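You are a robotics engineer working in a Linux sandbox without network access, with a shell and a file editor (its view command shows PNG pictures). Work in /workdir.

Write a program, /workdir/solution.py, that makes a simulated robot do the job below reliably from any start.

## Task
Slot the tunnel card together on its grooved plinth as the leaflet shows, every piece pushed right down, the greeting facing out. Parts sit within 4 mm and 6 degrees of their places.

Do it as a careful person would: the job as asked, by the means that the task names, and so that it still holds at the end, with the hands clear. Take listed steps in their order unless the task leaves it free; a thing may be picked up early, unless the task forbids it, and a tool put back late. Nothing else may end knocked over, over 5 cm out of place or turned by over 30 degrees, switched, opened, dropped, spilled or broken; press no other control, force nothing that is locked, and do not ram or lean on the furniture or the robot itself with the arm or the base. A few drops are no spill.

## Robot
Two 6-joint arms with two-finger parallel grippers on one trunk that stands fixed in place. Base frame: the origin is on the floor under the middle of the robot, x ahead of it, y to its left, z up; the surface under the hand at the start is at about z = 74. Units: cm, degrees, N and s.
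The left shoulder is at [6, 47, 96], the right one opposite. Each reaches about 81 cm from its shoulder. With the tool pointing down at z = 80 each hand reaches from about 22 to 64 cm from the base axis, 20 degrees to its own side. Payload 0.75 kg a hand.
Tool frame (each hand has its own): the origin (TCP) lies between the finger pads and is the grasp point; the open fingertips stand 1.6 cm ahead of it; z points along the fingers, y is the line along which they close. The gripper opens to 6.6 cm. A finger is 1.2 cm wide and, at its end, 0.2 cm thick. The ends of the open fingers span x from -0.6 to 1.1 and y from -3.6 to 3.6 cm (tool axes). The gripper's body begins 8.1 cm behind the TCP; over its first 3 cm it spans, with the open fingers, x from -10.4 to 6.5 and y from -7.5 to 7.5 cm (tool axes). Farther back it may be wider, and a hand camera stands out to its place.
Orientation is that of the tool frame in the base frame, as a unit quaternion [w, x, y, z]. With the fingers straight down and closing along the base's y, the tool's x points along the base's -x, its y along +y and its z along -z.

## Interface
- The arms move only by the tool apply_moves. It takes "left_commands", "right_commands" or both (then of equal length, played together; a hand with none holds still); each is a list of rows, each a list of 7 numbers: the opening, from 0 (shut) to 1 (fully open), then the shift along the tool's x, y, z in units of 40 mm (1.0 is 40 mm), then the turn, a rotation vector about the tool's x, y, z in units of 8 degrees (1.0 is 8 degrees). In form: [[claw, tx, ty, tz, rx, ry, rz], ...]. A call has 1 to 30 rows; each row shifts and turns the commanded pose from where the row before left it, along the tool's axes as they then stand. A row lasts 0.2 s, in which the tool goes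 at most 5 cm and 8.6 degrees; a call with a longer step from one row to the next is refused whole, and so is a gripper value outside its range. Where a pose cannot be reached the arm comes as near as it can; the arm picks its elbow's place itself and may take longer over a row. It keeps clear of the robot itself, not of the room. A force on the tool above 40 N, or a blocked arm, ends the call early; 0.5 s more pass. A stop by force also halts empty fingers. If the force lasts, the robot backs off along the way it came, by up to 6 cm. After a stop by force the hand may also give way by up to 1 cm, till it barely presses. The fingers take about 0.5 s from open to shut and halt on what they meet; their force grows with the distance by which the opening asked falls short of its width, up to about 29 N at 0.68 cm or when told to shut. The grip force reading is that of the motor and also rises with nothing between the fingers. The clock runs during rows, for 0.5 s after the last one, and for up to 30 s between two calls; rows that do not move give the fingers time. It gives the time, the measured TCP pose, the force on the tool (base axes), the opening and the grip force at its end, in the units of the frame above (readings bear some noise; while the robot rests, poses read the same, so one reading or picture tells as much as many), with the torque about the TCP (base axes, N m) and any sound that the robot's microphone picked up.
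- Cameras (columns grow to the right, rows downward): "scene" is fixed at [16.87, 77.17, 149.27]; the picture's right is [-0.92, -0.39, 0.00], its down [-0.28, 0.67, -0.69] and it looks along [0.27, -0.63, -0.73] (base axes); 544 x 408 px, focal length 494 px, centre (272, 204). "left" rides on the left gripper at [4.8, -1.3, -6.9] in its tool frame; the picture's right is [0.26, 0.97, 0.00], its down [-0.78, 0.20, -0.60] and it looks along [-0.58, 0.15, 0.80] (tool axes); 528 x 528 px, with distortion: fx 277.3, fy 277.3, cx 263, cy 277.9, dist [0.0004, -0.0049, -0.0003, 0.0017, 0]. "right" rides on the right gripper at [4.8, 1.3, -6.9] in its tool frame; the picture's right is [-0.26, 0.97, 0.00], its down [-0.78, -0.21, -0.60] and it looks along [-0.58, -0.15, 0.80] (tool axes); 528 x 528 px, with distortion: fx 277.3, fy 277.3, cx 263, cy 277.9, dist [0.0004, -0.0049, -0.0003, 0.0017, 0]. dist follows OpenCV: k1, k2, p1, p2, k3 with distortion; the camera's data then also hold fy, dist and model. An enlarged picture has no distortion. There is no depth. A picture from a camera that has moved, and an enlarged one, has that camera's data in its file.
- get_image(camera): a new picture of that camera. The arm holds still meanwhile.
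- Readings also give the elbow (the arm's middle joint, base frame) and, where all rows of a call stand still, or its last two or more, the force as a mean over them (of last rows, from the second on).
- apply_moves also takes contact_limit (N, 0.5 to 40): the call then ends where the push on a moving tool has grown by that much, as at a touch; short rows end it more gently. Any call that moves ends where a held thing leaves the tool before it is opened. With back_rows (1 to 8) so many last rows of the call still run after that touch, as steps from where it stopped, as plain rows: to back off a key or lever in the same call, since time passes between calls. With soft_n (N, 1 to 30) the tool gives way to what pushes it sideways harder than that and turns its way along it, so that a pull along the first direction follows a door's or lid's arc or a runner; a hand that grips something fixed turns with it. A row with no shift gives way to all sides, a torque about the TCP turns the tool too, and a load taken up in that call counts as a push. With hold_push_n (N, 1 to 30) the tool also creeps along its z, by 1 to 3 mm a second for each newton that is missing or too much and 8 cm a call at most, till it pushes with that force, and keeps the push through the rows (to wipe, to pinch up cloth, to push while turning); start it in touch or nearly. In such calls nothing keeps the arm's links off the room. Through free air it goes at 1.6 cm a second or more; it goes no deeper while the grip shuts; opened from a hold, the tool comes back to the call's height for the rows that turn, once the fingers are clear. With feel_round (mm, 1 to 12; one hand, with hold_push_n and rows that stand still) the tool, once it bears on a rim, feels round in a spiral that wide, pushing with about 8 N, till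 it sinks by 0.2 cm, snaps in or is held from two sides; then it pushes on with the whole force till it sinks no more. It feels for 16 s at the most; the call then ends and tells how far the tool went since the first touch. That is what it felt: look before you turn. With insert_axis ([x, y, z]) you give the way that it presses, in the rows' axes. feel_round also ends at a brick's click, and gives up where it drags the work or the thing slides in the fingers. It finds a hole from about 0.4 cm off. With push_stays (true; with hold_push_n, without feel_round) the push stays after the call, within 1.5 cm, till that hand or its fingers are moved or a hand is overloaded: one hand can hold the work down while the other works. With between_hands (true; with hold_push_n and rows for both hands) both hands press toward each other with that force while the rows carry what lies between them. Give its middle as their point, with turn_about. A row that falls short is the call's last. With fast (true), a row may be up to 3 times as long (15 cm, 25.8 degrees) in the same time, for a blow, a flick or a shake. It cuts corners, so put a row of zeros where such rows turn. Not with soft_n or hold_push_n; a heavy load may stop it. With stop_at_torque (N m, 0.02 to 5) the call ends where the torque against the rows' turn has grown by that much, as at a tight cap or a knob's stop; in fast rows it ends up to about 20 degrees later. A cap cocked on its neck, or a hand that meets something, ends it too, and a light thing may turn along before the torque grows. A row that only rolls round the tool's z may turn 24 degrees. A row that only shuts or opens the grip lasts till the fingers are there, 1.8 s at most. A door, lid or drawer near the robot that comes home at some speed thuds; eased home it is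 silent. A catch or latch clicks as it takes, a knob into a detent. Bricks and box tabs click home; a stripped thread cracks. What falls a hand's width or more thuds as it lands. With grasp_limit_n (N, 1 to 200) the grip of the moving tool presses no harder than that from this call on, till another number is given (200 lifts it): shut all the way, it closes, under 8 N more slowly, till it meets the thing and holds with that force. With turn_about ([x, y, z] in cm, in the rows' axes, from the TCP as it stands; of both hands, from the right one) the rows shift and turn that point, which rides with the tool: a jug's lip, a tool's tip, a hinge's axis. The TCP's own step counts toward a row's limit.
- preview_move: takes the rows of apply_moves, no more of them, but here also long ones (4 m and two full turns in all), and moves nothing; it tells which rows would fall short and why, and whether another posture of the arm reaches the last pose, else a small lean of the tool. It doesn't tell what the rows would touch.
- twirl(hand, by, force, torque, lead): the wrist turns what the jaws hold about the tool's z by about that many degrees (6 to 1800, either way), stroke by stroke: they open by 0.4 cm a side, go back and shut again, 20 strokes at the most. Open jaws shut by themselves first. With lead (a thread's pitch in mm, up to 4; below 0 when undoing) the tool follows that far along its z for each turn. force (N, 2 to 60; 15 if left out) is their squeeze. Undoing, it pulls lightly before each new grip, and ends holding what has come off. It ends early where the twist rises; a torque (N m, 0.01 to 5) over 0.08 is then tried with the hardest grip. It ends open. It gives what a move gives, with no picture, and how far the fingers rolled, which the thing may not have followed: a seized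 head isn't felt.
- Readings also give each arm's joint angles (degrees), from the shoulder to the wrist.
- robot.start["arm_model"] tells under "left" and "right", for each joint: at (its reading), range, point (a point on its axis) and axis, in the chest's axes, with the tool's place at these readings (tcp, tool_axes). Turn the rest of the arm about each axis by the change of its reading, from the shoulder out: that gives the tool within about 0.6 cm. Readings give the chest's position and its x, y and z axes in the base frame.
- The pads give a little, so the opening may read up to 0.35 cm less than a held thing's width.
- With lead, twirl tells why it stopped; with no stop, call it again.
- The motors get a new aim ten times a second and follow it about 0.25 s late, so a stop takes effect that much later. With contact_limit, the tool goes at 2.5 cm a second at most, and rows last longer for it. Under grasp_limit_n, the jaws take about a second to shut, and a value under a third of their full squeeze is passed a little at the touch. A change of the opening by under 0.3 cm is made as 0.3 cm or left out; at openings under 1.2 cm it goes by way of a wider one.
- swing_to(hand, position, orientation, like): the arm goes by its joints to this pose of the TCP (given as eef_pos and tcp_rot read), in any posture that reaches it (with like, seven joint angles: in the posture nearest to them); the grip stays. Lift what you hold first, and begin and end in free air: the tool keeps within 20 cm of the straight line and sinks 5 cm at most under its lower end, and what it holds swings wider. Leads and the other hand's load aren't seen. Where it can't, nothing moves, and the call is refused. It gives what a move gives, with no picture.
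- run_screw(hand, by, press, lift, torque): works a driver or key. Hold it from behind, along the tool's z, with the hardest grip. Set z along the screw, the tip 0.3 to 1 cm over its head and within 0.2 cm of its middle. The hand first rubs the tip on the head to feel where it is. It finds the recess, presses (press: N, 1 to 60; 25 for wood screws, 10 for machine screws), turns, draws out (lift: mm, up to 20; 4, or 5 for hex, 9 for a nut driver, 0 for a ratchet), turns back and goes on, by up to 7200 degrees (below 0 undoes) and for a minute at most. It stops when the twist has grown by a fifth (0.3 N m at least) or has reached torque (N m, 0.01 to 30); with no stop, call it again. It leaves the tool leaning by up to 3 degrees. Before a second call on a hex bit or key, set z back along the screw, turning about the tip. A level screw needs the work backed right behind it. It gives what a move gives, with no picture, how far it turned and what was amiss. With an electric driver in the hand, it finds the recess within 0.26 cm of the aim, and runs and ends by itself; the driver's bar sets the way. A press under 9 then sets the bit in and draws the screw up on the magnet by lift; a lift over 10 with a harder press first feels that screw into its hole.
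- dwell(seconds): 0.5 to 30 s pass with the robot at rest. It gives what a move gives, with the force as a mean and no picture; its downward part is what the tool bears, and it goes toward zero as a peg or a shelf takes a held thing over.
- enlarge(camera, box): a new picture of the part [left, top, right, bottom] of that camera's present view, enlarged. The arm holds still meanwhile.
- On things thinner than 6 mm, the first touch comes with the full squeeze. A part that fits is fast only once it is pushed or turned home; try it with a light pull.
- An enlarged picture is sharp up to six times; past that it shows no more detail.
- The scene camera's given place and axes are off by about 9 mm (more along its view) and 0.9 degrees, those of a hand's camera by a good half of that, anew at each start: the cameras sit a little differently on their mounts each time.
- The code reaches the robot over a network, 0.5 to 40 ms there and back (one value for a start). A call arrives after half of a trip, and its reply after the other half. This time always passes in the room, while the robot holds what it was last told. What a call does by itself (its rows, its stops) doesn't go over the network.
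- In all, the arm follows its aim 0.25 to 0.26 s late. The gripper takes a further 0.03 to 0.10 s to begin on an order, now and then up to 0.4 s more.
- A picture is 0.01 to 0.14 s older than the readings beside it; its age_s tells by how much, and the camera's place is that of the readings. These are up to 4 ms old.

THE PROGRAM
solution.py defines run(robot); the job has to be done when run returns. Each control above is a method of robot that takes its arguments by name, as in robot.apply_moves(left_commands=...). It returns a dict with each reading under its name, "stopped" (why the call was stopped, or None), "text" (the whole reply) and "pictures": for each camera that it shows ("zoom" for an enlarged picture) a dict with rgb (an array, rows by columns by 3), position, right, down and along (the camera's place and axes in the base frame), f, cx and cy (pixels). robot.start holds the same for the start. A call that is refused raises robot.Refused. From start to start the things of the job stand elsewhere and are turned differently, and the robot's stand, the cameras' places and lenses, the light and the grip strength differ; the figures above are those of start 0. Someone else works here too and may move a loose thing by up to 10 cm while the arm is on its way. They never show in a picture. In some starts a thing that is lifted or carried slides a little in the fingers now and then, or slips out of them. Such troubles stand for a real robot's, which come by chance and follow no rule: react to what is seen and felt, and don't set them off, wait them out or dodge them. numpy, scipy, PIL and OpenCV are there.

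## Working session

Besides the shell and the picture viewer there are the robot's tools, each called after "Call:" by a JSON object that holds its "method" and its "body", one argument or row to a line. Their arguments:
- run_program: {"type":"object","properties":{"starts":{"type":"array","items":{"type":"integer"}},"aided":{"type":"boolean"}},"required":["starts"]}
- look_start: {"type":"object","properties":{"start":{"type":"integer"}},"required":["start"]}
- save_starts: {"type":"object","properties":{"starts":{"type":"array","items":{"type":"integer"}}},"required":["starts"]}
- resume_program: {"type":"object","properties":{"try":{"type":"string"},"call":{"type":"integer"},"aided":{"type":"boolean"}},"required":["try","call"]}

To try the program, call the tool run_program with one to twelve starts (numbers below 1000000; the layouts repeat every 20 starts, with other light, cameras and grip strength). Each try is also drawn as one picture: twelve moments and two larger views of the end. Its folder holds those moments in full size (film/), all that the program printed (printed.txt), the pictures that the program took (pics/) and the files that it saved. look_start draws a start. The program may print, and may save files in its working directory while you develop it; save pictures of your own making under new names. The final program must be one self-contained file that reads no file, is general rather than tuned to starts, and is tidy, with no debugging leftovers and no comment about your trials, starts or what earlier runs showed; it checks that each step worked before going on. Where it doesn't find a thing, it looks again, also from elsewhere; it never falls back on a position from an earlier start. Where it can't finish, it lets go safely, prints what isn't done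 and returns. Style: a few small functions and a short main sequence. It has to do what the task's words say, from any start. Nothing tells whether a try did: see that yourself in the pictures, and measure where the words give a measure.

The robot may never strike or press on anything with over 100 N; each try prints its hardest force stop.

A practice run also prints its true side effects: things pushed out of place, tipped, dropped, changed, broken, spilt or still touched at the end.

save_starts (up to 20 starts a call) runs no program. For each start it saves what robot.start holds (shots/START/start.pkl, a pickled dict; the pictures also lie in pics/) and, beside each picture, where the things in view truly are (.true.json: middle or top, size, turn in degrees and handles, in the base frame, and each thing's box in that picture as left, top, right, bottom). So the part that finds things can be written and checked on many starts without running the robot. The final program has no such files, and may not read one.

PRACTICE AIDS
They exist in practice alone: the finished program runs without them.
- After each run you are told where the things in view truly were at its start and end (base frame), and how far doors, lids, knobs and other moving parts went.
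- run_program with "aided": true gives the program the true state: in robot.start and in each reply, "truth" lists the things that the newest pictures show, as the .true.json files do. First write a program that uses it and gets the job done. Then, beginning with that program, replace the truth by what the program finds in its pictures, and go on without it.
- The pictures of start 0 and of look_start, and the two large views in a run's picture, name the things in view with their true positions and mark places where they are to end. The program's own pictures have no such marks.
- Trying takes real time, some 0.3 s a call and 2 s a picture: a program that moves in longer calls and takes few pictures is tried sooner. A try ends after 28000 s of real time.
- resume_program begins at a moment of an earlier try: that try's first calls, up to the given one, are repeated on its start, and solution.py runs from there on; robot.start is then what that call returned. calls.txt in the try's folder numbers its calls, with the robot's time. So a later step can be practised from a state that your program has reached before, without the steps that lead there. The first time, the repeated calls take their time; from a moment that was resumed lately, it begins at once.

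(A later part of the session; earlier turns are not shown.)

```bash
cd /workdir; cat src/c_vision.py src/d_plinth.py
```

```text
# ---------------------------------------------------------------- fitting shapes to pictures

class View:
    """A picture without distortion, its camera's pose and the bodies that block its sight."""

    def __init__(self, picture, camera, joints=None, blockers=()):
        self.rgb = picture["rgb"]
        self.f, self.centre = picture["f"], np.array([picture["cx"], picture["cy"]]) - 0.5
        self.camera, self.joints, self.blockers = camera, joints, list(blockers)

    def pixels(self, points):
        seen = apply(inv(self.camera), points)
        return self.f * seen[..., :2] / np.maximum(seen[..., 2:], 1e-3) + self.centre

    def colours(self, pixels):
        """The colours at an array of pixels; nan outside the picture."""
        pixels = np.clip(pixels, -9, 9999).astype(np.float32)
        return cv2.remap(np.float32(self.rgb), pixels[..., 0], pixels[..., 1], cv2.INTER_LINEAR,
                         borderValue=(np.nan,) * 3)

    def sees(self, points, blockers=()):
        pixels, eye = self.pixels(points), self.camera[:3, 3]
        free = np.all((pixels > 4) & (pixels < np.array(self.rgb.shape[1::-1]) - 5), axis=1)
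        for body in [*self.blockers, *blockers]:
            free &= ~body.hides(eye, points)
        return free

    def plan(self, T, half, scale):
        """The picture laid onto the plane z = 0 of T, scale pixels a cm; half gives its half sizes."""
        x, y = np.meshgrid(*[(np.arange(2 * h * scale) + 0.5) / scale - h for h in half])
        return self.colours(self.pixels(apply(T, np.dstack([x, y, 0 * x]))))


def edge(start, end, spacing, dark=0.0, weight=1.0):
    """Points along a straight edge: rows of place, direction, dark side and weight.
    dark is 1 where the darker side lies to the left seen from above, 0 where it is not known."""
    start, way = np.array(start, float), np.subtract(end, start)
    count = max(1, round(norm(way) / spacing))
    places = start + (np.arange(count)[:, None] + 0.5) / count * way
    return np.c_[places, np.tile([*(way / norm(way)), dark, weight], (count, 1))]


class Slab:
    """A flat body: its outline, counter-clockwise, is drawn out from z = low to z = high.
    marks are further edges on it; covers are bodies that ride on it and hide parts of it."""

    def __init__(self, outline, low, high, spacing=0.5, marks=(), covers=()):
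        self.low, self.high, self.covers = low, high, covers
        ring = np.c_[np.array(outline, float), np.zeros(len(outline))]
        self.rim = np.vstack([edge(a, b, spacing) for a, b in zip(ring, np.roll(ring, -1, axis=0))])
        self.marks = np.vstack([np.zeros((0, 8)), *marks])
        self.body = Body(np.vstack([ring + (0, 0, low), ring + (0, 0, high)]))
        skin = np.vstack([self.rim[:, :3] * size for size in (1, 0.7, 0.4)]) + (0, 0, high)
        self.skin = skin[np.unique(np.round(skin / 0.6), axis=0, return_index=True)[1]]

    def edges(self, eye):
        """The edge points that an eye sees."""
        near, far = (self.high, self.low) if eye[2] > (self.low + self.high) / 2 else (self.low, self.high)
        sight = eye - self.rim[:, :3]
        facing = (sight[:, 0] * self.rim[:, 4] - sight[:, 1] * self.rim[:, 3]) / norm(sight, axis=1) > 0.1
        rise = np.eye(8)[2]
        rows = np.vstack([self.rim + near * rise, self.rim[facing] + far * rise, self.marks])
        for body in self.covers:
            rows = rows[~body.hides(eye, rows[:, :3])]
        return rows


class Group:
    """Shapes that keep their poses to each other."""

    def __init__(self, parts):
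        self.parts = parts

    def edges(self, eye):
        rows = [(shape.edges(apply(inv(T), eye)), T) for shape, T in self.parts]
        return np.vstack([np.c_[apply(T, e[:, :3]), e[:, 3:6] @ T[:3, :3].T, e[:, 6:]] for e, T in rows])


def rounded(half_x, half_y, radius):
    return [(sx * (half_x - radius) + radius * np.cos(a), sy * (half_y - radius) + radius * np.sin(a))
            for quarter, (sx, sy) in enumerate(((1, 1), (-1, 1), (-1, -1), (1, -1)))
            for a in np.radians(90 * quarter + np.array([0, 45, 90]))]


def scan(view, T, edges, reach, blockers):
    """Reads the contrast across each visible edge point, reach pixels to both sides, in half pixels.
    Gives it with the points' weights and their motion across the edge for a twist of T."""
    edges = edges[view.sees(apply(T, edges[:, :3]), blockers)]
    if not len(edges):
        return np.zeros((0, 4 * reach + 5)), np.zeros(0), np.zeros((0, 6))
    at = view.pixels(apply(T, edges[:, :3]))
    along = view.pixels(apply(T, edges[:, :3] + 0.01 * edges[:, 3:6])) - at
    along /= norm(along, axis=1, keepdims=True) + 1e-12
    across = along[:, ::-1] * (-1, 1)
    line = at[:, None] + np.arange(-reach - 1.5, reach + 1.6, 0.5)[None, :, None] * across[:, None]
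    colours = sum(view.colours(line + k * along[:, None]) for k in (-1, 0, 1)) / 3
    change = (colours[:, 2:] - colours[:, :-2]) / np.sqrt(colours[:, 1:-1].mean(2, keepdims=True) + 20)
    contrast = np.where(edges[:, 6:7] == 0, norm(change, axis=2), change.sum(2) * edges[:, 6:7] / 1.7)
    contrast = cv2.GaussianBlur(np.nan_to_num(contrast).clip(0), (5, 1), 1.0)
    local = inv(view.camera) @ T
    seen = apply(local, edges[:, :3])
    pull = np.c_[across, -(across * seen[:, :2]).sum(1) / seen[:, 2]] * view.f / seen[:, 2:] @ local[:3, :3]
    return contrast, edges[:, 7], np.c_[pull, np.radians(np.cross(edges[:, :3], pull))]


def scan_all(views, shape, T, reach, blockers):
    parts = [scan(v, T, shape.edges(apply(inv(T), v.camera[:3, 3])), reach, blockers) for v in views]
    return [np.concatenate(part) for part in zip(*parts)]


def best_twist(contrast, weight, motion, spread):
    """Searches twists of about this spread for the one that lays most points on edges."""
    rng = np.random.default_rng(0)
    middle, rows = contrast.shape[1] // 2, np.arange(len(contrast))
    peaks = np.minimum(contrast, 1.5) * (contrast >= cv2.dilate(contrast, np.ones((1, 5))))
    tries = rng.normal(size=(2000, 6)) * spread
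    for blur in np.geomspace(max(middle / 10, 2), 1.5, 5):
        merit = peaks
        for gap in range(1, int(2 * blur) + 1):
            merit = np.maximum(merit, cv2.dilate(peaks, np.ones((1, 2 * gap + 1))) * np.exp(-(gap / blur) ** 2 / 2))
        cells = np.clip(np.rint(middle + 2 * tries @ motion.T).astype(int), 0, 2 * middle)
        score = merit[rows, cells] @ weight / weight.sum() - 0.004 * ((tries / spread) ** 2).sum(1)
        best = tries[np.argsort(-score)[:40]]
        stiffness = motion.T @ motion / len(motion) * (6 / blur) ** 2 + np.diag(9 / spread ** 2)
        tries = np.repeat(best, 30, axis=0)
        tries += rng.normal(size=tries.shape) @ np.linalg.cholesky(inv(stiffness)).T
        tries[:len(best)] = best
    return best[0]


@dataclass
class Fit:
    pose: np.ndarray
    share: float           # the share of the visible edge points that lie on edges in the pictures
    least: float           # that share for the way of moving in which it is least
    stiffness: np.ndarray  # the inverse covariance of the pose's twist


def fit(views, shape, guess, spread, blockers=()):
    """Fits a shape's edges to the views, from a guess that is off by about the twist spread."""
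    spread, T = np.array(spread, float), guess
    _, weight, motion = scan_all(views, shape, T, 1, blockers)
    if len(weight) < 8:
        return Fit(guess, 0.0, 0.0, np.diag(spread ** -2))
    reach = int(np.clip(2.5 * np.percentile(norm(motion * spread, axis=1), 80), 4, 70))
    T = T @ twist(best_twist(*scan_all(views, shape, T, reach, blockers), spread))
    for reach, tolerance in ((3, 2.0), (2, 1.0), (2, 0.6)):
        contrast, weight, motion = scan_all(views, shape, T, reach, blockers)
        if len(weight) < 8:
            return Fit(guess, 0.0, 0.0, np.diag(spread ** -2))
        rows, top = np.arange(len(weight)), contrast[:, 1:-1].argmax(1) + 1
        before, peak, after = (contrast[rows, top + k] for k in (-1, 0, 1))
        found = (peak > 0.3) & (peak >= before) & (peak >= after)
        offset = (top - contrast.shape[1] // 2 + (before - after) / (2 * (before - 2 * peak + after) - 1e-9) * found) / 2
        drift, step = untwist(inv(guess) @ T), np.zeros(6)
        for _ in range(4):
            miss = offset - motion @ step
            trust = found * weight / (1 + (miss / tolerance) ** 2) ** 2
            stiffness = motion.T @ (motion * trust[:, None]) + np.diag(spread ** -2)
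            step = np.linalg.solve(stiffness, motion.T @ (trust * offset) - drift / spread ** 2)
        T = T @ twist(step)
    agreed = weight * (found & (abs(miss) < 0.8))
    told, possible = (motion.T @ (motion * w[:, None]) + np.diag(spread ** -2) for w in (agreed, weight))
    return Fit(T, agreed.sum() / weight.sum(), eigh(told, possible, eigvals_only=True)[0], stiffness)


# ---------------------------------------------------------------- the plinth

GROOVE_HALF = 0.123


class Plinth(Slab):
    """Origin in the middle of the top, x along the grooves, y to the back."""
    half, height = np.array([8.0, 7.5]), 2.4
    grooves = [(0, 5.8 - 2 * k, 6.57) for k in range(5)] + [(-5.3, -4.2, 0.85), (5.3, -4.2, 0.85), (0, -6.2, 3.655)]

    def __init__(self, seated=()):
        marks, filled = [], [piece.groove for piece in seated]
        for index, (x, y, half) in enumerate(self.grooves):
            if index not in filled:
                c = np.array([(-half, -GROOVE_HALF, 0), (half, -GROOVE_HALF, 0),
                              (half, GROOVE_HALF, 0), (-half, GROOVE_HALF, 0)]) + (x, y, 0)
                marks += [edge(c[k - 1], c[k], 0.7, dark=1, weight=1 if k % 2 else 3) for k in range(4)]
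        cards = [piece.kind.body.at(piece.seat) for piece in seated]
        super().__init__(rounded(*self.half, 0.4), -self.height, 0.0, 0.7, marks, cards)


def plinth_patterns(scale):
    """What the plinth's top looks like from above: where it is brown, and where it has dark lines."""
    x, y = np.meshgrid(*[(np.arange(24 * scale) + 0.5) / scale - 12] * 2)
    top = (abs(x) < Plinth.half[0]) & (abs(y) < Plinth.half[1])
    rim = (abs(x) < Plinth.half[0] + 1.5) & (abs(y) < Plinth.half[1] + 1.5) & ~top
    lines = sum((abs(x - a) < half) & (abs(y - b) < 0.2) for a, b, half in Plinth.grooves)
    lines = cv2.GaussianBlur(lines.astype(np.float32), (0, 0), 0.2 * scale)
    return ((top / top.sum() - 0.5 * rim / rim.sum()).astype(np.float32),
            (lines / lines.sum() - top / top.sum()).astype(np.float32))


def detect_plinth(view, near, half, shape, spread, blockers=()):
    """Searches the level of the point near, half cm to each side of it, for the plinth."""
    scale = 6
    colours = np.nan_to_num(view.plan(shift(*near), (half + 12, half + 12), scale), nan=50) + 6
    smooth = cv2.morphologyEx(colours, cv2.MORPH_CLOSE, np.ones((5, 5)))
    brown = np.clip((np.log(smooth[..., 0] / smooth[..., 2]) - 0.1) / 0.2, 0, 1)
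    dark = np.clip(np.log(smooth.sum(2) / colours.sum(2)) / 0.6, 0, 1) * brown
    top, lines = plinth_patterns(scale)
    hits = []
    for angle in range(0, 360, 4):
        spin = cv2.getRotationMatrix2D((12 * scale - 0.5,) * 2, -angle, 1)
        score = (cv2.matchTemplate(brown, cv2.warpAffine(top, spin, top.shape), cv2.TM_CCORR)
                 + 3 * cv2.matchTemplate(dark, cv2.warpAffine(lines, spin, top.shape), cv2.TM_CCORR))
        _, value, _, place = cv2.minMaxLoc(score)
        hits.append((value, angle, place))
    _, angle, place = max(hits)
    guess = shift(*near) @ shift(*(np.array(place) / scale - half)) @ turn("z", angle)
    fits = []
    for quarter, y in ((0, 0), (2, 0), (0, 1.5), (0, -1.5), (2, 1.5), (2, -1.5), (1, 0), (3, 0)):
        T = guess @ turn("z", 90 * quarter) @ shift(y=y)
        fits.append(fit([view], shape, fit([view], shape, T, spread, blockers).pose, np.array(spread) / 2, blockers))
        if fits[-1].least > 0.65:
            break
    return max(fits, key=lambda f: f.share + f.least)
```

```bash
cd /workdir; cat src/e_pieces.py src/f_cell.py src/g_calibrate.py
```

```text
# ---------------------------------------------------------------- the pieces and their holders

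HALF_CARD, HOLDER_HEIGHT, GROOVE_DEPTH = 0.1, 1.1, 1.2
NOTCH_X, NOTCH_DEPTH, SLOT_DEPTH = 5.14, 0.8, 1.1
UPRIGHT = turn("x", 90)


def mirrored(right_half):
    return [*right_half, *((-x, y) for x, y in reversed(right_half))]


class Kind(Slab):
    """A cut of card. Origin in the middle of its lower edge, x to the right, y up, z to the front.
    face: where its colour is read; grips: fingertip places and the hand's tilts there, best first;
    tip: the angle at which it is set on one corner to find its groove."""

    def __init__(self, right_half, spacing, face, grips, tip=0):
        super().__init__(mirrored(right_half), -HALF_CARD, HALF_CARD, spacing)
        self.foot, self.height = max(x for x, y in right_half if y == 0), max(y for _, y in right_half)
        slot = edge(*((x, -GROOVE_HALF, HOLDER_HEIGHT) for x in (-self.foot, self.foot)), spacing)
        self.holder = Slab(rounded(self.foot + 0.72, 0.92, 0.3), 0, HOLDER_HEIGHT, spacing,
                           [slot], [self.body.at(UPRIGHT)])
        self.face = np.array([(x, y, HALF_CARD) for x, y in mirrored(list(itertools.product(*face)))])
        self.grips, self.tip = grips, tip


def comb():
    slot = [(0.14, SLOT_DEPTH), (0.14, 0.45), (0.5, 0)]
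    return slot + [(x + dx, y) for x in (2, 4) for dx, y in [(-a, b) for a, b in slot[::-1]] + slot] + [(5, 0), (5, 3.4)]


KINDS = {
    "panel": Kind([(6.5, 0), (6.5, 11.2), (5.49, 11.2), (5.29, 10.8), (5.29, 10.4), (4.99, 10.4), (4.99, 10.8),
                   (4.79, 11.2)], 0.35, face=((5.2, 5.5, 5.8), np.arange(4, 9.5, 0.3)),
                  grips=[(5.1, 9.8, tilt) for tilt in (45, 55, 35, 65, 25)], tip=4),
    "strip": Kind(comb(), 0.25, face=(np.arange(0.2, 4.8, 0.4), (2.2, 2.6)),
                  grips=[(x, 2.3, tilt) for x in (-0.6, 1.4) for tilt in (20, 10, 30, 40)] + [(3.6, 2.2, 50)]),
    "butterfly": Kind([(0.8, 0), (0.8, 3.62), (1.0, 3.68), (1.25, 3.9), (1.35, 4.2), (1.3, 4.42), (1.5, 4.47),
                       (1.65, 4.65), (1.85, 5.0), (2.15, 5.27), (2.45, 5.45), (2.58, 5.68), (2.5, 5.9), (2.25, 6.0),
                       (1.6, 5.98), (1.0, 5.8), (0.55, 5.52), (0.15, 5.2), (0.1, 5.4)], 0.15,
                      face=(np.arange(0.05, 1.2, 0.12), np.arange(4, 5.2, 0.12)),
                      grips=[(0.9, 4.8, tilt) for tilt in (45, 55, 35, 62)], tip=10),
    "plaque": Kind([(3.6, 0), (3.6, 3.6)], 0.2, face=(np.arange(0.2, 3.4, 0.4), (2.2, 2.8)),
                   grips=[(x, 2.65, tilt) for tilt in (0, 5, 10, 15) for x in (-1, 1)] + [(2.6, 2.4, 45), (2.6, 2.4, 58)],
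                   tip=5),
}

# In the leaflet's order: name, cut, colour as log ratios of red and blue to green, groove.
PIECES = {
    "yellow back panel": ("panel", (0.12, -0.48), 0),
    "purple frame": ("panel", (0.38, 0.64), 1),
    "green frame": ("panel", (-0.13, -0.32), 2),
    "pink frame": ("panel", (0.32, 0.1), 3),
    "white frame": ("panel", (0.03, -0.06), 4),
    "left strip": ("strip", (0.15, 0.17), None),
    "right strip": ("strip", (0.15, 0.17), None),
    "orange butterfly": ("butterfly", (0.23, -0.27), 5),
    "blue butterfly": ("butterfly", (-0.04, 0.05), 6),
    "greeting plaque": ("plaque", (0.08, -0.16), 7),
}

# The holders of the project board, from its middle: x to the right, y to the back.
BOARD_HALF = np.array([40.0, 14.0])
HOLDERS = [("panel", -31.8, 10), ("panel", -31.8, 0.5), ("panel", -31.8, -9), ("panel", 31.8, 10),
           ("panel", 31.8, 0.5), ("strip", -16.8, 5), ("strip", -16.8, -4.5), ("plaque", 16.8, 3),
           ("butterfly", 17, -9), ("butterfly", 29, -9)]


class Piece:
    """A piece, its holder's pose, its pose while it stands loose, and its seat in the plinth's frame."""

    def __init__(self, name, holder):
        cut, _, self.groove = PIECES[name]
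        self.name, self.kind, self.holder = name, KINDS[cut], holder
        self.pose, self.state = holder @ UPRIGHT, "loose"
        if self.groove is None:
            height = KINDS["panel"].height - GROOVE_DEPTH - NOTCH_DEPTH - SLOT_DEPTH
            place = shift(-NOTCH_X if name.startswith("left") else NOTCH_X, Plinth.grooves[2][1], height)
            self.seats = [place @ turn("z", angle) @ UPRIGHT for angle in (90, -90)]
            self.depth = NOTCH_DEPTH + SLOT_DEPTH
        else:
            self.seats = [shift(*Plinth.grooves[self.groove][:2], -GROOVE_DEPTH) @ UPRIGHT]
            self.depth = GROOVE_DEPTH
        self.seat = self.seats[0]

    def tipped(self, side, inward, back, height, tip, lean=0.0):
        """The piece's pose in its seat's frame, tipped onto its lower corner on one side. That corner
        lies inward from the groove's end, back from its middle and at a height over its mouth."""
        corner = shift(x=side * self.kind.foot)
        return (shift(-side * inward, self.depth + height, -back) @ corner
                @ turn("x", lean) @ turn("z", -side * tip) @ inv(corner))


# ---------------------------------------------------------------- the work place

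BOARD_TOP, PLINTH_TOP = 75.1, 77.5
STAND_FRONT, STAND_TOP, TRUNK_FRONT, SHOULDER_RADIUS = 18.2, 84.2, -7.0, 10.0
HOME = np.array([25.0, -15, 95, 0, 95, 25])
OPEN, SIGHT = 6.0, 20.0
BARE_PLINTH = Plinth()


class Cell:
    """The arms and what is known of the things round them."""

    def __init__(self, robot):
        self.robot = robot
        self.arms = [Arm(robot, "left"), Arm(robot, "right")]
        self.plinth = self.board = None
        self.pieces = []

    def other(self, arm):
        return self.arms[arm is self.arms[0]]

    def holder_of(self, piece):
        return next((arm for arm in self.arms if arm.load is piece), None)

    def seated(self):
        return [piece for piece in self.pieces if piece.state == "seated"]

    def things(self, without=()):
        """The shapes and poses of what stands on the board, but for the ones named."""
        things = {} if self.plinth is None else {"plinth": (BARE_PLINTH, self.plinth)}
        for piece in self.pieces:
            things[piece.name + " holder"] = piece.kind.holder, piece.holder
            if piece.state != "held":
                things[piece.name] = piece.kind, self.plinth @ piece.seat if piece.state == "seated" else piece.pose
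        return [thing for name, thing in things.items() if name not in without]

    def blockers(self, arm, without=()):
        """What may hide things from an arm's camera, besides its fingers."""
        other = self.other(arm)
        bodies = other.bodies(other.joints, other.width, laden=False)
        return bodies + [shape.body.at(T) for shape, T in self.things(without)]

    def fixtures(self, without=()):
        """Points on what stands on the board, on the leaflet behind it and on the edge of the robot's stand."""
        along, up = (grid.ravel() for grid in np.meshgrid(np.arange(-40, 41, 4), np.arange(0, 28, 4)))
        board = shift(44, 0, BOARD_TOP) @ turn("z", -90) if self.board is None else self.board
        return np.vstack([apply(board, np.c_[along, BOARD_HALF[1] + 3 + up / 4, up]),
                          np.linspace((STAND_FRONT, -50, STAND_TOP), (STAND_FRONT, 50, STAND_TOP), 50),
                          *(apply(T, shape.skin) for shape, T in self.things(without))])

    def obstacles(self, arm, without=()):
        """Points on all that an arm must keep clear of."""
        other = self.other(arm)
        return np.vstack([self.fixtures(without), *(body.cloud() for body in other.bodies(other.joints, other.opening))])

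    def clearance(self, arm, q, points, opening=None, laden=True):
        bodies = arm.bodies(q, arm.opening if opening is None else opening, laden)
        floor = BOARD_TOP + (0 if self.pieces else KINDS["panel"].height + 2)
        corners = np.vstack([body.corners for body in bodies])
        x, _, z = corners.T
        from_shoulder = norm(np.clip(corners - arm.shoulder, (-99, -99, 0), 99), axis=1)
        return min(z.min() - floor, x.min() - TRUNK_FRONT, np.maximum(x - STAND_FRONT, z - STAND_TOP).min(),
                   from_shoulder.min() - SHOULDER_RADIUS, *(body.distance(points) for body in bodies))

    def route(self, arm, goal):
        """Joint aims to the joints goal: the direct way if it is clear, else higher up or round about."""
        points, start, rng = self.obstacles(arm), arm.aim, np.random.default_rng(2)
        needed = min(1.5, self.clearance(arm, start, points) - 0.2, self.clearance(arm, goal, points) - 0.2)

        def raised(q, height):
            return arm.joints_for(shift(z=height) @ arm.tool_at(q))

        ways = [[raised(start, a), raised(goal, b)] for a, b in ((0, 0), (6, 0), (0, 6), (6, 6), (13, 13))]
        ways += [[raised(start, height), HOME, raised(goal, height)] for height in (6, 13)]
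        ways += [[raised(start, rng.uniform(0, 8)), rng.normal((start + goal + HOME) / 3, (8, 8, 8, 15, 15, 30)),
                  rng.normal(goal, 6)] for _ in range(60)]
        for way in ways:
            stops = [start, *way, goal]
            aims = [q for a, b in zip(stops, stops[1:])
                    for q in np.linspace(a, b, 1 + int(abs(b - a).max() / 4 + 0.99))[1:]]
            if (min(map(arm.slack, aims), default=0) > -4
                    and all(self.clearance(arm, q, points) > needed for q in aims[::-1])):
                return aims
        raise Trouble(f"no clear way for the {arm.side} arm")

    def travel(self, arm, goal, opening):
        """Goes to the joints goal. Empty fingers close to the opening at the start, or open to it at the end."""
        opening = 0 if arm.load else opening
        arm.opening = min(arm.opening, opening)
        arm.play(self.route(arm, goal) + [goal], rest=3, opening=opening)
        arm.learn_sag()

    def park(self, arm):
        if abs(arm.aim - HOME).max() > 1:
            self.travel(arm, HOME, OPEN)

    def sighting(self, arm, target, bearing, elevation, distance, roll):
        """The joints that point the camera at a target."""
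        camera = (shift(*target) @ turn("z", bearing - 90) @ turn("x", -90 - elevation) @ shift(z=-distance)
                  @ turn("z", roll) @ turn("x", -SIGHT))
        return arm.joints_for(camera @ inv(arm.mount))

    def watch(self, arm, points, bearing, elevation, distance, blockers=()):
        """Brings the camera to where it sees these points, from as near the wished direction as may be."""
        target, options = (points.min(0) + points.max(0)) / 2, []
        for *change, roll in itertools.product((0, -15, 15, -30, 30, -50, 50, -75, 75), (0, -10, 10, 20, 30),
                                               (0, -4, 4, 9), range(0, 360, 30)):
            q = self.sighting(arm, target, *np.add((bearing, elevation, distance), change), roll)
            if arm.slack(q) > 5:
                options.append((norm(np.divide(change, (150, 80, 30))) + abs(q - arm.aim).max() / 1200, q))
        obstacles, best = np.vstack([self.obstacles(arm), *(body.cloud() for body in blockers)]), (np.inf, None)
        for cost, q in sorted(options, key=lambda option: option[0]):
            if cost > best[0]:
                break
            view = View(arm.lens, arm.camera_at(q), q, arm.fingers(arm.tool_at(q), OPEN))
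            cost += 1.5 * (1 - view.sees(points, blockers).mean())
            if cost < best[0] and self.clearance(arm, q, obstacles, OPEN) > 2:
                best = cost, q
        if best[1] is None:
            raise Trouble(f"no place from which the {arm.side} camera sees {target.round()}")
        self.travel(arm, best[1], OPEN)


# ---------------------------------------------------------------- finding the plinth, and the arms' errors by it

ERROR_SPREAD = np.array([0.5, 0.5, 0.5, 0.3, 0.5, 0.3, 1, 1, 1, 2.5, 2.5, 2.5, 0.35, 0.35, 0.35, 0.5, 0.5, 0.5])
MODEL_NOISE = np.diag(np.array([0.025, 0.025, 0.025, 0.05, 0.05, 0.05]) ** 2)
SURE = 0.55


def patch(middle, half_x, half_y, count=7):
    return np.array([np.add(middle, (x, y, 0)) for x in np.linspace(-half_x, half_x, count)
                     for y in np.linspace(-half_y, half_y, count)])


def search_plinth(cell, arm):
    """Looks over the table from one place after another till the plinth is seen."""
    for x, y in ((42, 10), (42, -5), (42, 25), (32, 5), (52, 5), (40, -20)):
        near = (x, y, PLINTH_TOP)
        cell.watch(arm, patch(near, 13, 18), 30 * arm.sign, 60, 36)
        found = detect_plinth(arm.look(), near, 22, BARE_PLINTH, (0.7, 0.7, 1.5, 3, 3, 2))
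        if found.least > SURE:
            return level(found.pose, PLINTH_TOP)
    raise Trouble("the plinth was not found")


def solve_errors(sightings, plinth):
    """Fits the errors of the arms and the plinth's place to sightings of the plinth.
    Gives the plinth's pose and by how many deviations each sighting misses."""
    arms = list(dict.fromkeys(arm for arm, *_ in sightings))
    whitening = [np.linalg.cholesky(inv(inv(stiffness) + MODEL_NOISE)).T for *_, stiffness in sightings]

    def misses(v):
        T, errors = shift(*v[:3]) @ turn("z", v[3]), dict(zip(arms, v[4:].reshape(-1, 18)))
        return np.array([W @ untwist(inv(arm.camera_at(q, errors[arm]) @ seen) @ T)
                         for (arm, q, seen, _), W in zip(sightings, whitening)])

    def residuals(v, trust):
        prior = v[4:] / np.tile(ERROR_SPREAD, len(arms))
        return np.r_[(misses(v) * trust[:, None]).ravel(), prior, (v[2] - PLINTH_TOP) / 0.05]

    v, trust = np.r_[plinth[:3, 3], heading(plinth), *(arm.errors for arm in arms)], np.ones(len(sightings))
    for _ in range(5):
        v = least_squares(residuals, v, method="lm", xtol=1e-3, ftol=1e-3, args=(trust,)).x
        size = norm(misses(v), axis=1)
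        trust = 1 / np.sqrt(1 + (size / 4) ** 4)
        if size.max() < 4:
            break
    for arm, errors in zip(arms, v[4:].reshape(-1, 18)):
        arm.errors = errors
    return shift(*v[:3]) @ turn("z", v[3]), size


def varied_viewpoints(cell, arm, count, rng):
    """Views of the plinth in postures that differ as much as may be, in an order that is short to go."""
    obstacles, chosen = cell.obstacles(arm), []
    free = [cell.sighting(arm, cell.plinth[:3, 3], *sight)
            for sight in rng.uniform((-120, 40, 23, 0), (120, 85, 35, 360), (1500, 4))]
    free = np.array([q for q in free if arm.slack(q) > 5 and abs(q[3]) < 110 and abs(q[5]) < 130
                     and cell.clearance(arm, q, obstacles) > 2])
    gaps = norm(free - arm.aim, axis=1)
    for _ in range(count):
        chosen.append(free[gaps.argmax()])
        gaps = np.minimum(gaps, norm((free - chosen[-1]) * (3, 2, 1.5, 1, 1.5, 0.7), axis=1))
    order = [arm.aim]
    while chosen:
        order.append(chosen.pop(np.argmin([abs(q - order[-1]).max() for q in chosen])))
    return order[1:]


def sight_plinth(cell, arm, rng):
    """Sightings of the plinth by one arm, from all round."""
    sightings = []
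    for q in varied_viewpoints(cell, arm, 13, rng):
        cell.travel(arm, q, OPEN)
        view = arm.look(apply(cell.plinth, BARE_PLINTH.body.corners), 1.0 if len(sightings) > 3 else 3.0)
        found = fit([view], BARE_PLINTH, cell.plinth, (0.3, 0.3, 0.4, 0.7, 0.7, 0.7))
        if found.least < SURE:
            found = detect_plinth(view, cell.plinth[:3, 3], 12, BARE_PLINTH, (0.5, 0.5, 1, 3, 3, 2))
        if found.least > SURE:
            sightings.append((arm, view.joints, inv(view.camera) @ found.pose, found.stiffness))
            cell.plinth, _ = solve_errors(sightings, cell.plinth)
    cell.park(arm)
    return sightings


def calibrate(cell):
    """Measures the errors of both arms from many views of the plinth; anew if the views disagree."""
    rng = np.random.default_rng(1)
    for arm in cell.arms:
        cell.park(arm)
    for _ in range(4):
        for arm in cell.arms:
            arm.errors = np.zeros(18)
        cell.plinth = search_plinth(cell, cell.arms[0])
        rounds = [sight_plinth(cell, arm, rng) for arm in cell.arms]
        if min(map(len, rounds)) >= 9:
            cell.plinth, misses = solve_errors(rounds[0] + rounds[1], cell.plinth)
            print("cal", list(map(len, rounds)), np.sort(misses)[-4:].round(1), *(arm.errors for arm in cell.arms), sep="\n")
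            if (misses > 6).sum() <= 2 and max(abs(arm.errors / ERROR_SPREAD).max() for arm in cell.arms) < 7:
                return
    raise Trouble("the arms could not be measured against the plinth")
```

```bash
cd /workdir; cat src/h_survey.py src/i_push.py
```

```text
# ---------------------------------------------------------------- finding the board and telling the pieces apart

def holder_pattern(scale):
    """Where the board is tan from above, against the rings round the holders."""
    x, y = np.meshgrid(*[(np.arange(2 * h * scale) + 0.5) / scale - h for h in (44, 24)])
    tops, rings = (sum((abs(x - a) < KINDS[cut].foot + 0.72 + more) & (abs(y - b) < 0.92 + more)
                       for cut, a, b in HOLDERS) for more in (0, 1.5))
    return ((1.4 * tops - 0.4 * rings) / tops.sum()).astype(np.float32)


def match_board(views, plinth):
    """The board's pose by its holders, and how well they match."""
    scale, slack = 4, 16
    near = shift(*plinth[:2, 3], BOARD_TOP + HOLDER_HEIGHT) @ turn("z", -90)
    plans = np.log(np.array([view.plan(near, (44 + slack, 24 + slack), scale) for view in views]) + 6)
    red, green, blue = np.nan_to_num(plans).transpose(3, 0, 1, 2)
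    tan = ((red - blue > 0.5) & (green - blue > red - green) & (red - green > 0.15)).max(0).astype(np.float32)
    pattern, hits = holder_pattern(scale), []
    for angle in np.arange(-12, 12.1, 0.5):
        spin = cv2.getRotationMatrix2D((44 * scale - 0.5, 24 * scale - 0.5), -angle, 1)
        score = cv2.matchTemplate(tan, cv2.warpAffine(pattern, spin, pattern.shape[::-1]), cv2.TM_CCORR)
        _, value, _, place = cv2.minMaxLoc(score)
        hits.append((value, angle, place))
    _, angle, place = max(hits)
    board = near @ shift(*(np.array(place) / scale - slack), -HOLDER_HEIGHT) @ turn("z", angle)
    holders = Group([(KINDS[cut].holder, shift(x, y)) for cut, x, y in HOLDERS])
    for spread in (0.6, 0.2):
        cards = [KINDS[cut].body.at(board @ shift(x, y + 0.3) @ UPRIGHT) for cut, x, y in HOLDERS]
        found = fit(views, holders, board, (spread, spread, 0.1, 0.1, 0.1, spread), cards)
        board = level(found.pose, BOARD_TOP)
    return board, found.share


def tints(view, points, blockers):
    """The colours of those points that the view shows, as log ratios of red and blue to green."""
    shown = view.sees(points, blockers)
    red, green, blue = np.log(view.colours(view.pixels(points)[None])[0][shown] + 6).T
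    return np.c_[red - green, blue - green]


def name_pieces(views, board):
    """The pieces in the leaflet's order, told apart by cut and colour; None if one is hidden."""
    holders = [board @ shift(x, y) for _, x, y in HOLDERS]
    cards = [KINDS[cut].body.at(T @ UPRIGHT) for (cut, _, _), T in zip(HOLDERS, holders)]
    ground = apply(board, patch((0, 0, 0), *(BOARD_HALF - 1.5), 20))
    greys = [np.median(tints(view, ground, cards), axis=0) for view in views]
    costs = []
    for (cut, _, _), T, card in zip(HOLDERS, holders, cards):
        face, others = apply(T @ UPRIGHT, KINDS[cut].face), [c for c in cards if c is not card]
        seen = np.vstack([tints(view, face, others) - grey for view, grey in zip(views, greys)
                          if apply(inv(T), view.camera[:3, 3])[1] < -5] or [np.zeros((0, 2))])
        if len(seen) < len(face) / 3:
            return None
        costs.append([norm(seen.mean(0) - colour) ** 2 + 99 * (cut != c) for c, colour, _ in PIECES.values()])
    _, order = linear_sum_assignment(np.transpose(costs))
    return [Piece(name, holders[k]) for name, k in zip(PIECES, order)]


def survey(cell):
    """Finds the board and the pieces on it, with more views as long as something is missing."""
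    views = []
    for bearing, elevation in ((0, 52), (25, 60), (-25, 50), (0, 42)):
        for arm in cell.arms:
            middle = cell.plinth[:3, 3] + (0, -25 * arm.sign, 2)
            cell.watch(arm, patch(middle, 14, 16), bearing * arm.sign, elevation, 38)
            views.append(arm.look())
            cell.park(arm)
        board, match = match_board(views, cell.plinth)
        pieces = name_pieces(views, board) if match > 0.35 else None
        print("board", untwist(board), match)
        if pieces:
            cell.board, cell.pieces = board, pieces
            return
    raise Trouble("the board with its pieces was not found")


# ---------------------------------------------------------------- pushing the plinth round to face the robot

GYRATION, PUSH_HEIGHT = 10.6, PLINTH_TOP - 1.0


def list_pushes():
    """Pushes with a fingertip, as complex numbers in the plinth's frame: place, normal, force and length."""
    return np.array([(1j ** quarter * complex(across * Plinth.half[quarter % 2], -Plinth.half[1 - quarter % 2]),
                      1j ** (quarter + 1), 1j ** (quarter + 1) * np.exp(1j * slant), length)
                     for quarter, across, slant, length in itertools.product(
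                         range(4), (-0.8, -0.4, 0, 0.4, 0.8), (-0.3, 0, 0.3), (0.8, 1.7, 3.2, 5.5))]).T


def pushed(place, facing, pushes, share=1.0):
    """Where a share of each push takes a plinth that slides on its corners."""
    point, _, force, length = pushes
    angle = (point.conj() * force).imag / GYRATION ** 2 * length.real * share
    return place + facing * force * length * share * np.exp(0.5j * angle), facing * np.exp(1j * angle)


def rank_pushes(cell, goal):
    """The pushes that bring the plinth toward the goal, best first, each judged with the best one after it."""
    on_board, pushes = inv(cell.board) @ cell.plinth, list_pushes()
    posts = np.array([complex(x + k * KINDS[cut].foot, y) for cut, x, y in HOLDERS for k in (-1, -0.5, 0, 0.5, 1)])
    posts = posts[abs(posts.real) < 20]

    def cost(place, facing):
        finger = place + facing * (pushes[0] - pushes[1])
        total = 9 * np.clip(2.3 - abs(finger[..., None] - posts).min(-1), 0, None)
        for share in (0.5, 1.0):
            there, turned = pushed(place, facing, pushes, share)
            seen = (posts - there[..., None]) / turned[..., None]
            gap = np.maximum(abs(seen.real) - Plinth.half[0], abs(seen.imag) - Plinth.half[1]).min(-1)
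            total = total + 3 * np.clip(1.1 - gap, 0, None) + 3 * np.clip(abs(there.imag + 1) - 6.5, 0, None)
        return total, abs(np.angle(turned, deg=True)) / 4 + 0.7 * abs(there - goal), there, turned

    start = np.array(complex(*on_board[:2, 3])), np.exp(1j * np.radians(heading(on_board)))
    risk, rest, places, facings = cost(*start)
    later = np.add(*cost(places[:, None], facings[:, None])[:2]).min(1)
    return pushes.T[np.argsort(risk + 0.25 * rest + np.minimum(later + 0.5, rest))]


def push_poses(cell, push, tilt, bearing):
    """The tool's way for a push, with the hand leaning by tilt toward bearing; and the plinth's poses."""
    tool = turn("z", bearing + 180) @ turn("y", -tilt) @ DOWN @ shift(z=-TIP)
    tips = np.vstack([np.linspace(f.corners[:4], f.corners[4:8], 12).reshape(-1, 3) for f in Arm.fingers(tool, 0)])
    tips = tips[tips[:, 2] < PLINTH_TOP - PUSH_HEIGHT]
    way, plinths = [], []
    for share, gap in ((0, 1.0), (0, 0), (0.25, 0), (0.5, 0), (0.75, 0), (1, 0), (1, 0.8)):
        place, facing = pushed(0, 1, push, share)
        plinths.append(cell.plinth @ shift(place.real, place.imag) @ turn("z", np.angle(facing, deg=True)))
        normal = plinths[-1][:3, :3] @ (push[1].real, push[1].imag, 0)
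        point = apply(plinths[-1], (push[0].real, push[0].imag, 0)) - normal * (gap + (tips @ normal).max())
        if tool[:3, 2] @ normal < -0.25:
            return None
        way.append(shift(*point[:2], PUSH_HEIGHT) @ tool)
    return way, plinths


def plan_push(cell, goal):
    """The best push that an arm can make with room to spare: the arm and its way."""
    standing = np.vstack([np.zeros((0, 3)), *(apply(piece.seat, piece.kind.skin) for piece in cell.seated())])
    obstacles = {arm: cell.obstacles(arm, ["plinth", *(piece.name for piece in cell.seated())])
                 for arm in cell.arms if not arm.load}
    for push in rank_pushes(cell, goal):
        for tilt, bearing in itertools.product((15, 30, 45, 55), range(60, 301, 30)):
            way, plinths = push_poses(cell, push, tilt, bearing) or ([], [])
            for arm in sorted(obstacles, key=lambda a: a.sign * cell.plinth[1, 3]) if way else []:
                poses = [shift(z=5) @ way[0], *way, shift(z=5) @ way[-1]]
                if all(arm.slack(q := arm.joints_for(T)) > 4
                       and cell.clearance(arm, q, np.vstack([obstacles[arm], apply(P, standing)]), 0) > 0.8
                       for T, P in zip(poses, [plinths[0], *plinths, plinths[-1]])):
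                    return arm, poses, plinths[-1]
    raise Trouble("the plinth cannot be pushed")


def track_plinth(view, shape, guess):
    """Fits the plinth to a view, from a guess that is off by a centimetre or two."""
    rough = fit([view], shape, guess, (0.9, 0.9, 0.15, 0.3, 0.3, 5))
    return fit([view], shape, rough.pose, (0.2, 0.2, 0.15, 0.3, 0.3, 1))


def refind_plinth(cell, view, shape):
    """Searches a view for the plinth, all round the place where it was."""
    if not cell.seated():
        return detect_plinth(view, cell.plinth[:3, 3], 14, shape, (0.5, 0.5, 0.15, 0.3, 0.3, 2))
    steps = np.arange(-10, 11, 2.5)
    return max((track_plinth(view, shape, cell.plinth @ shift(x, y) @ turn("z", angle))
                for x, y, angle in itertools.product(steps, steps, (0, -16, 16))), key=lambda f: f.share + f.least)


def locate_plinth(cell, arm):
    """Measures the plinth's pose; searches for it if it is not where it was."""
    shape = Plinth(cell.seated())
    for bearing, elevation in ((15, 62), (-15, 50), (45, 70), (0, 40)):
        cell.watch(arm, patch(cell.plinth[:3, 3], 10, 10), bearing * arm.sign, elevation, 30)
        found = track_plinth(arm.look(apply(cell.plinth, shape.body.corners), 3.0), shape, cell.plinth)
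        if found.least < SURE:
            found = refind_plinth(cell, arm.look(), shape)
        if found.least > SURE:
            cell.plinth = level(found.pose, PLINTH_TOP)
            return
    if cell.seated():
        raise Trouble("the plinth is lost from sight")
    cell.plinth = search_plinth(cell, arm)


def face_plinth(cell, leeway=1.0):
    """Pushes the plinth to the front of the board, between the arms, with its front to the robot."""
    goal = complex(np.clip(cell.board[1, 3], -2, 3.5), -5.5)
    for _ in range(45):
        on_board = inv(cell.board) @ cell.plinth
        if abs(heading(on_board)) < 4 * leeway and abs(complex(*on_board[:2, 3]) - goal) < 1.5 * leeway:
            return
        arm, poses, expected = plan_push(cell, goal)
        cell.park(cell.other(arm))
        cell.travel(arm, arm.joints_for(poses[0]), 0)
        arm.move(poses[1])
        arm.settle(poses[1], poses[2], tolerance=0.3)
        arm.move(*poses[2:], step=0.8)
        cell.plinth, leeway = expected, 1.0
        locate_plinth(cell, arm)
        print(arm.side[0], untwist(inv(cell.board) @ cell.plinth)[[0, 1, 5]], untwist(inv(expected) @ cell.plinth)[[0, 1, 5]])
    raise Trouble("the plinth would not face the robot")
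```

```bash
cd /workdir; cat src/j_pick.py
```

```text
# ---------------------------------------------------------------- choosing how to hold a piece

APPROACH, PICK_OPENING, RELEASE_OPENING = 3.0, 1.6, 0.75
LEAST_ROOM = 0.15


@dataclass
class Grasp:
    arm: Arm
    tool: np.ndarray          # the tool's pose in the piece's frame
    cost: float
    seat: np.ndarray = None   # for putting down: the seat, the corner that goes first,
    side: int = 0             # and how far above its seat the piece has to be let go
    short: float = 0.0


def grasps(cell, piece):
    """Every way to hold a piece: either arm, either side of it, the camera to either side."""
    for (rank, (x, y, tilt)), side, camera in itertools.product(enumerate(piece.kind.grips), (1, -1), (1, -1)):
        axes = np.array([(camera, 0, 0), (0, 0, camera), (0, -1, 0)], float).T
        tool = shift(side * x, y) @ turn("z", -side * tilt) @ pose(axes) @ shift(z=-TIP)
        for arm in cell.arms:
            yield Grasp(arm, tool, 0.04 * rank + 0.1 * (camera != side))


def strain(cell, arm, poses, points, opening):
    """How tight these poses are, for the joints and for room; infinite if they cannot be taken."""
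    joints = [arm.joints_for(T) for T in poses]
    slack = min(map(arm.slack, joints))
    if slack < 2:
        return np.inf
    room = min(cell.clearance(arm, q, points, opening, laden=False) for q in joints)
    return np.inf if room < LEAST_ROOM else max(0, 0.7 - room) + max(0, 10 - slack) / 20


def takings(cell, piece):
    """The grasps with which a piece can be taken from where it stands."""
    points = cell.fixtures([piece.name])
    for grasp in grasps(cell, piece):
        T = piece.pose @ grasp.tool
        grasp.cost += strain(cell, grasp.arm, [T, T @ shift(z=-APPROACH), shift(z=3) @ T], points, RELEASE_OPENING)
        if grasp.cost < np.inf:
            yield grasp


def puttings(cell, piece, choice):
    """The ways in which a piece can be seated with these grasps."""
    points = cell.fixtures([piece.name])
    for grasp, seat, side in itertools.product(choice, piece.seats, (1, -1) if piece.kind.tip else (0,)):
        lever = abs(side * piece.kind.foot - apply(grasp.tool, (0, 0, TIP))[0])
        if lever > 5 or (piece.kind.foot < 1 and lever > 1):
            continue
        for short in (0, 0.6):
            last = shift(y=short) @ grasp.tool
            poses = [last, last @ shift(z=-APPROACH),
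                     *(piece.tipped(side, 0.4, 0.2, height, piece.kind.tip) @ grasp.tool for height in (-0.5, 1.5))]
            cost = strain(cell, grasp.arm, [cell.plinth @ seat @ T for T in poses], points, RELEASE_OPENING)
            if cost < np.inf:
                yield Grasp(grasp.arm, grasp.tool, grasp.cost + cost + short + 0.03 * lever, seat, side, short)


def meeting(cell, giving, taking):
    """A pose in the air at which a piece can pass from one grasp to the other, or None."""
    points, best = cell.fixtures(), (0.3, None)
    for x, y, z, tilt in itertools.product((32, 26, 38), (0, 8, -8), (92, 97), (0, 20, -20)):
        T = shift(x, y, z) @ turn("z", -90) @ UPRIGHT @ turn("z", tilt)
        cost = 0
        for one, other in ((giving, taking), (taking, giving)):
            hand = [body.cloud() for body in other.arm.bodies(other.arm.joints_for(T @ other.tool), PICK_OPENING, False)]
            cost += strain(cell, one.arm, [T @ one.tool, T @ one.tool @ shift(z=-APPROACH)],
                           np.vstack([points, *hand]), PICK_OPENING)
        if cost == 0:
            return T
        best = min(best, (cost, T), key=lambda option: option[0])
    return best[1]


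def plan(cell, piece):
    """How to take a piece, how to put it down, and where it changes hands if it has to."""
    holder = cell.holder_of(piece)
    takes = [Grasp(holder, inv(holder.hold), 0.0)] if holder else list(takings(cell, piece))
    options = [(put.cost, put, put) for put in puttings(cell, piece, takes)]
    if min((cost for cost, *_ in options), default=np.inf) > 1.5:
        puts = list(puttings(cell, piece, grasps(cell, piece)))
        options += [(take.cost + put.cost + 1.5, take, put) for take in takes for put in puts
                    if take.arm is not put.arm and hands_apart(take, put)]
    for _, take, put in sorted(options, key=lambda option: option[0])[:12]:
        place = None if take is put else meeting(cell, take, put)
        if take is put or place is not None:
            return take, put, place
    return None


def hands_apart(one, other):
    hands = [grasp.arm.hand(grasp.tool, PICK_OPENING) for grasp in (one, other)]
    return all(body.distance(np.vstack([part.cloud() for part in b])) > 0.6 for a, b in (hands, hands[::-1]) for body in a)


# ---------------------------------------------------------------- taking a piece

def rim(shape, T):
    return apply(T, shape.rim[::2, :3])


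def locate_piece(cell, arm, piece):
    """Measures how a piece stands in its holder."""
    blockers = cell.blockers(arm, [piece.name, piece.name + " holder"])
    for bearing, elevation in ((20, 50), (-20, 55), (45, 40)):
        outline = np.vstack([rim(piece.kind, piece.pose), rim(piece.kind.holder, piece.holder)])
        cell.watch(arm, outline, bearing * arm.sign, elevation, 20 + piece.kind.height / 2, blockers)
        view = arm.look(outline, 2.0)
        holder = fit([view], piece.kind.holder, piece.holder, (0.3, 0.3, 0.05, 0.3, 0.3, 0.6), blockers)
        found = fit([view], piece.kind, holder.pose @ UPRIGHT, (0.25, 0.05, 0.08, 2.5, 0.5, 0.2),
                    [*blockers, piece.kind.holder.body.at(holder.pose)])
        print(piece.name, round(holder.share, 2), round(found.share, 2))
        if holder.share > 0.5 and found.share > 0.4:
            piece.holder, piece.pose = level(holder.pose, holder.pose[2, 3]), found.pose
            return
    raise Trouble(f"the {piece.name} is not in its holder")


def close_on(cell, grasp, piece, T, opening=PICK_OPENING):
    """Shuts a hand on a piece that has the pose T."""
    arm = grasp.arm
    cell.travel(arm, arm.joints_for(T @ grasp.tool @ shift(z=-APPROACH)), opening)
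    arm.move(T @ grasp.tool @ shift(z=-0.3), step=0.8)
    arm.settle(T @ grasp.tool, T @ grasp.tool @ shift(z=1))
    arm.grip(0)
    print('closed', untwist(inv(T @ grasp.tool) @ arm.tool)[:3], arm.width)
    if not arm.gripping:
        let_go(arm, opening)
        raise Trouble(f"the fingers missed the {piece.name}")
    x, y, _, _, _, angle = untwist(inv(T) @ arm.tool @ inv(grasp.tool))
    arm.load, arm.hold, piece.state = piece, inv(shift(x, y) @ turn("z", angle) @ grasp.tool), "held"


def let_go(arm, opening):
    arm.grip(opening)
    arm.load = arm.hold = None
    arm.move(arm.tool @ shift(z=-APPROACH - 1), step=1.0)


def pick(cell, grasp, piece):
    close_on(cell, grasp, piece, piece.pose)
    grasp.arm.move(piece.pose @ shift(y=piece.depth + 1.5) @ grasp.tool, step=0.5)


def hand_over(cell, giver, grasp, place):
    piece = giver.load
    cell.travel(giver, giver.joints_for(place @ inv(giver.hold)), 0)
    close_on(cell, grasp, piece, giver.tool @ giver.hold)
    let_go(giver, PICK_OPENING)
```

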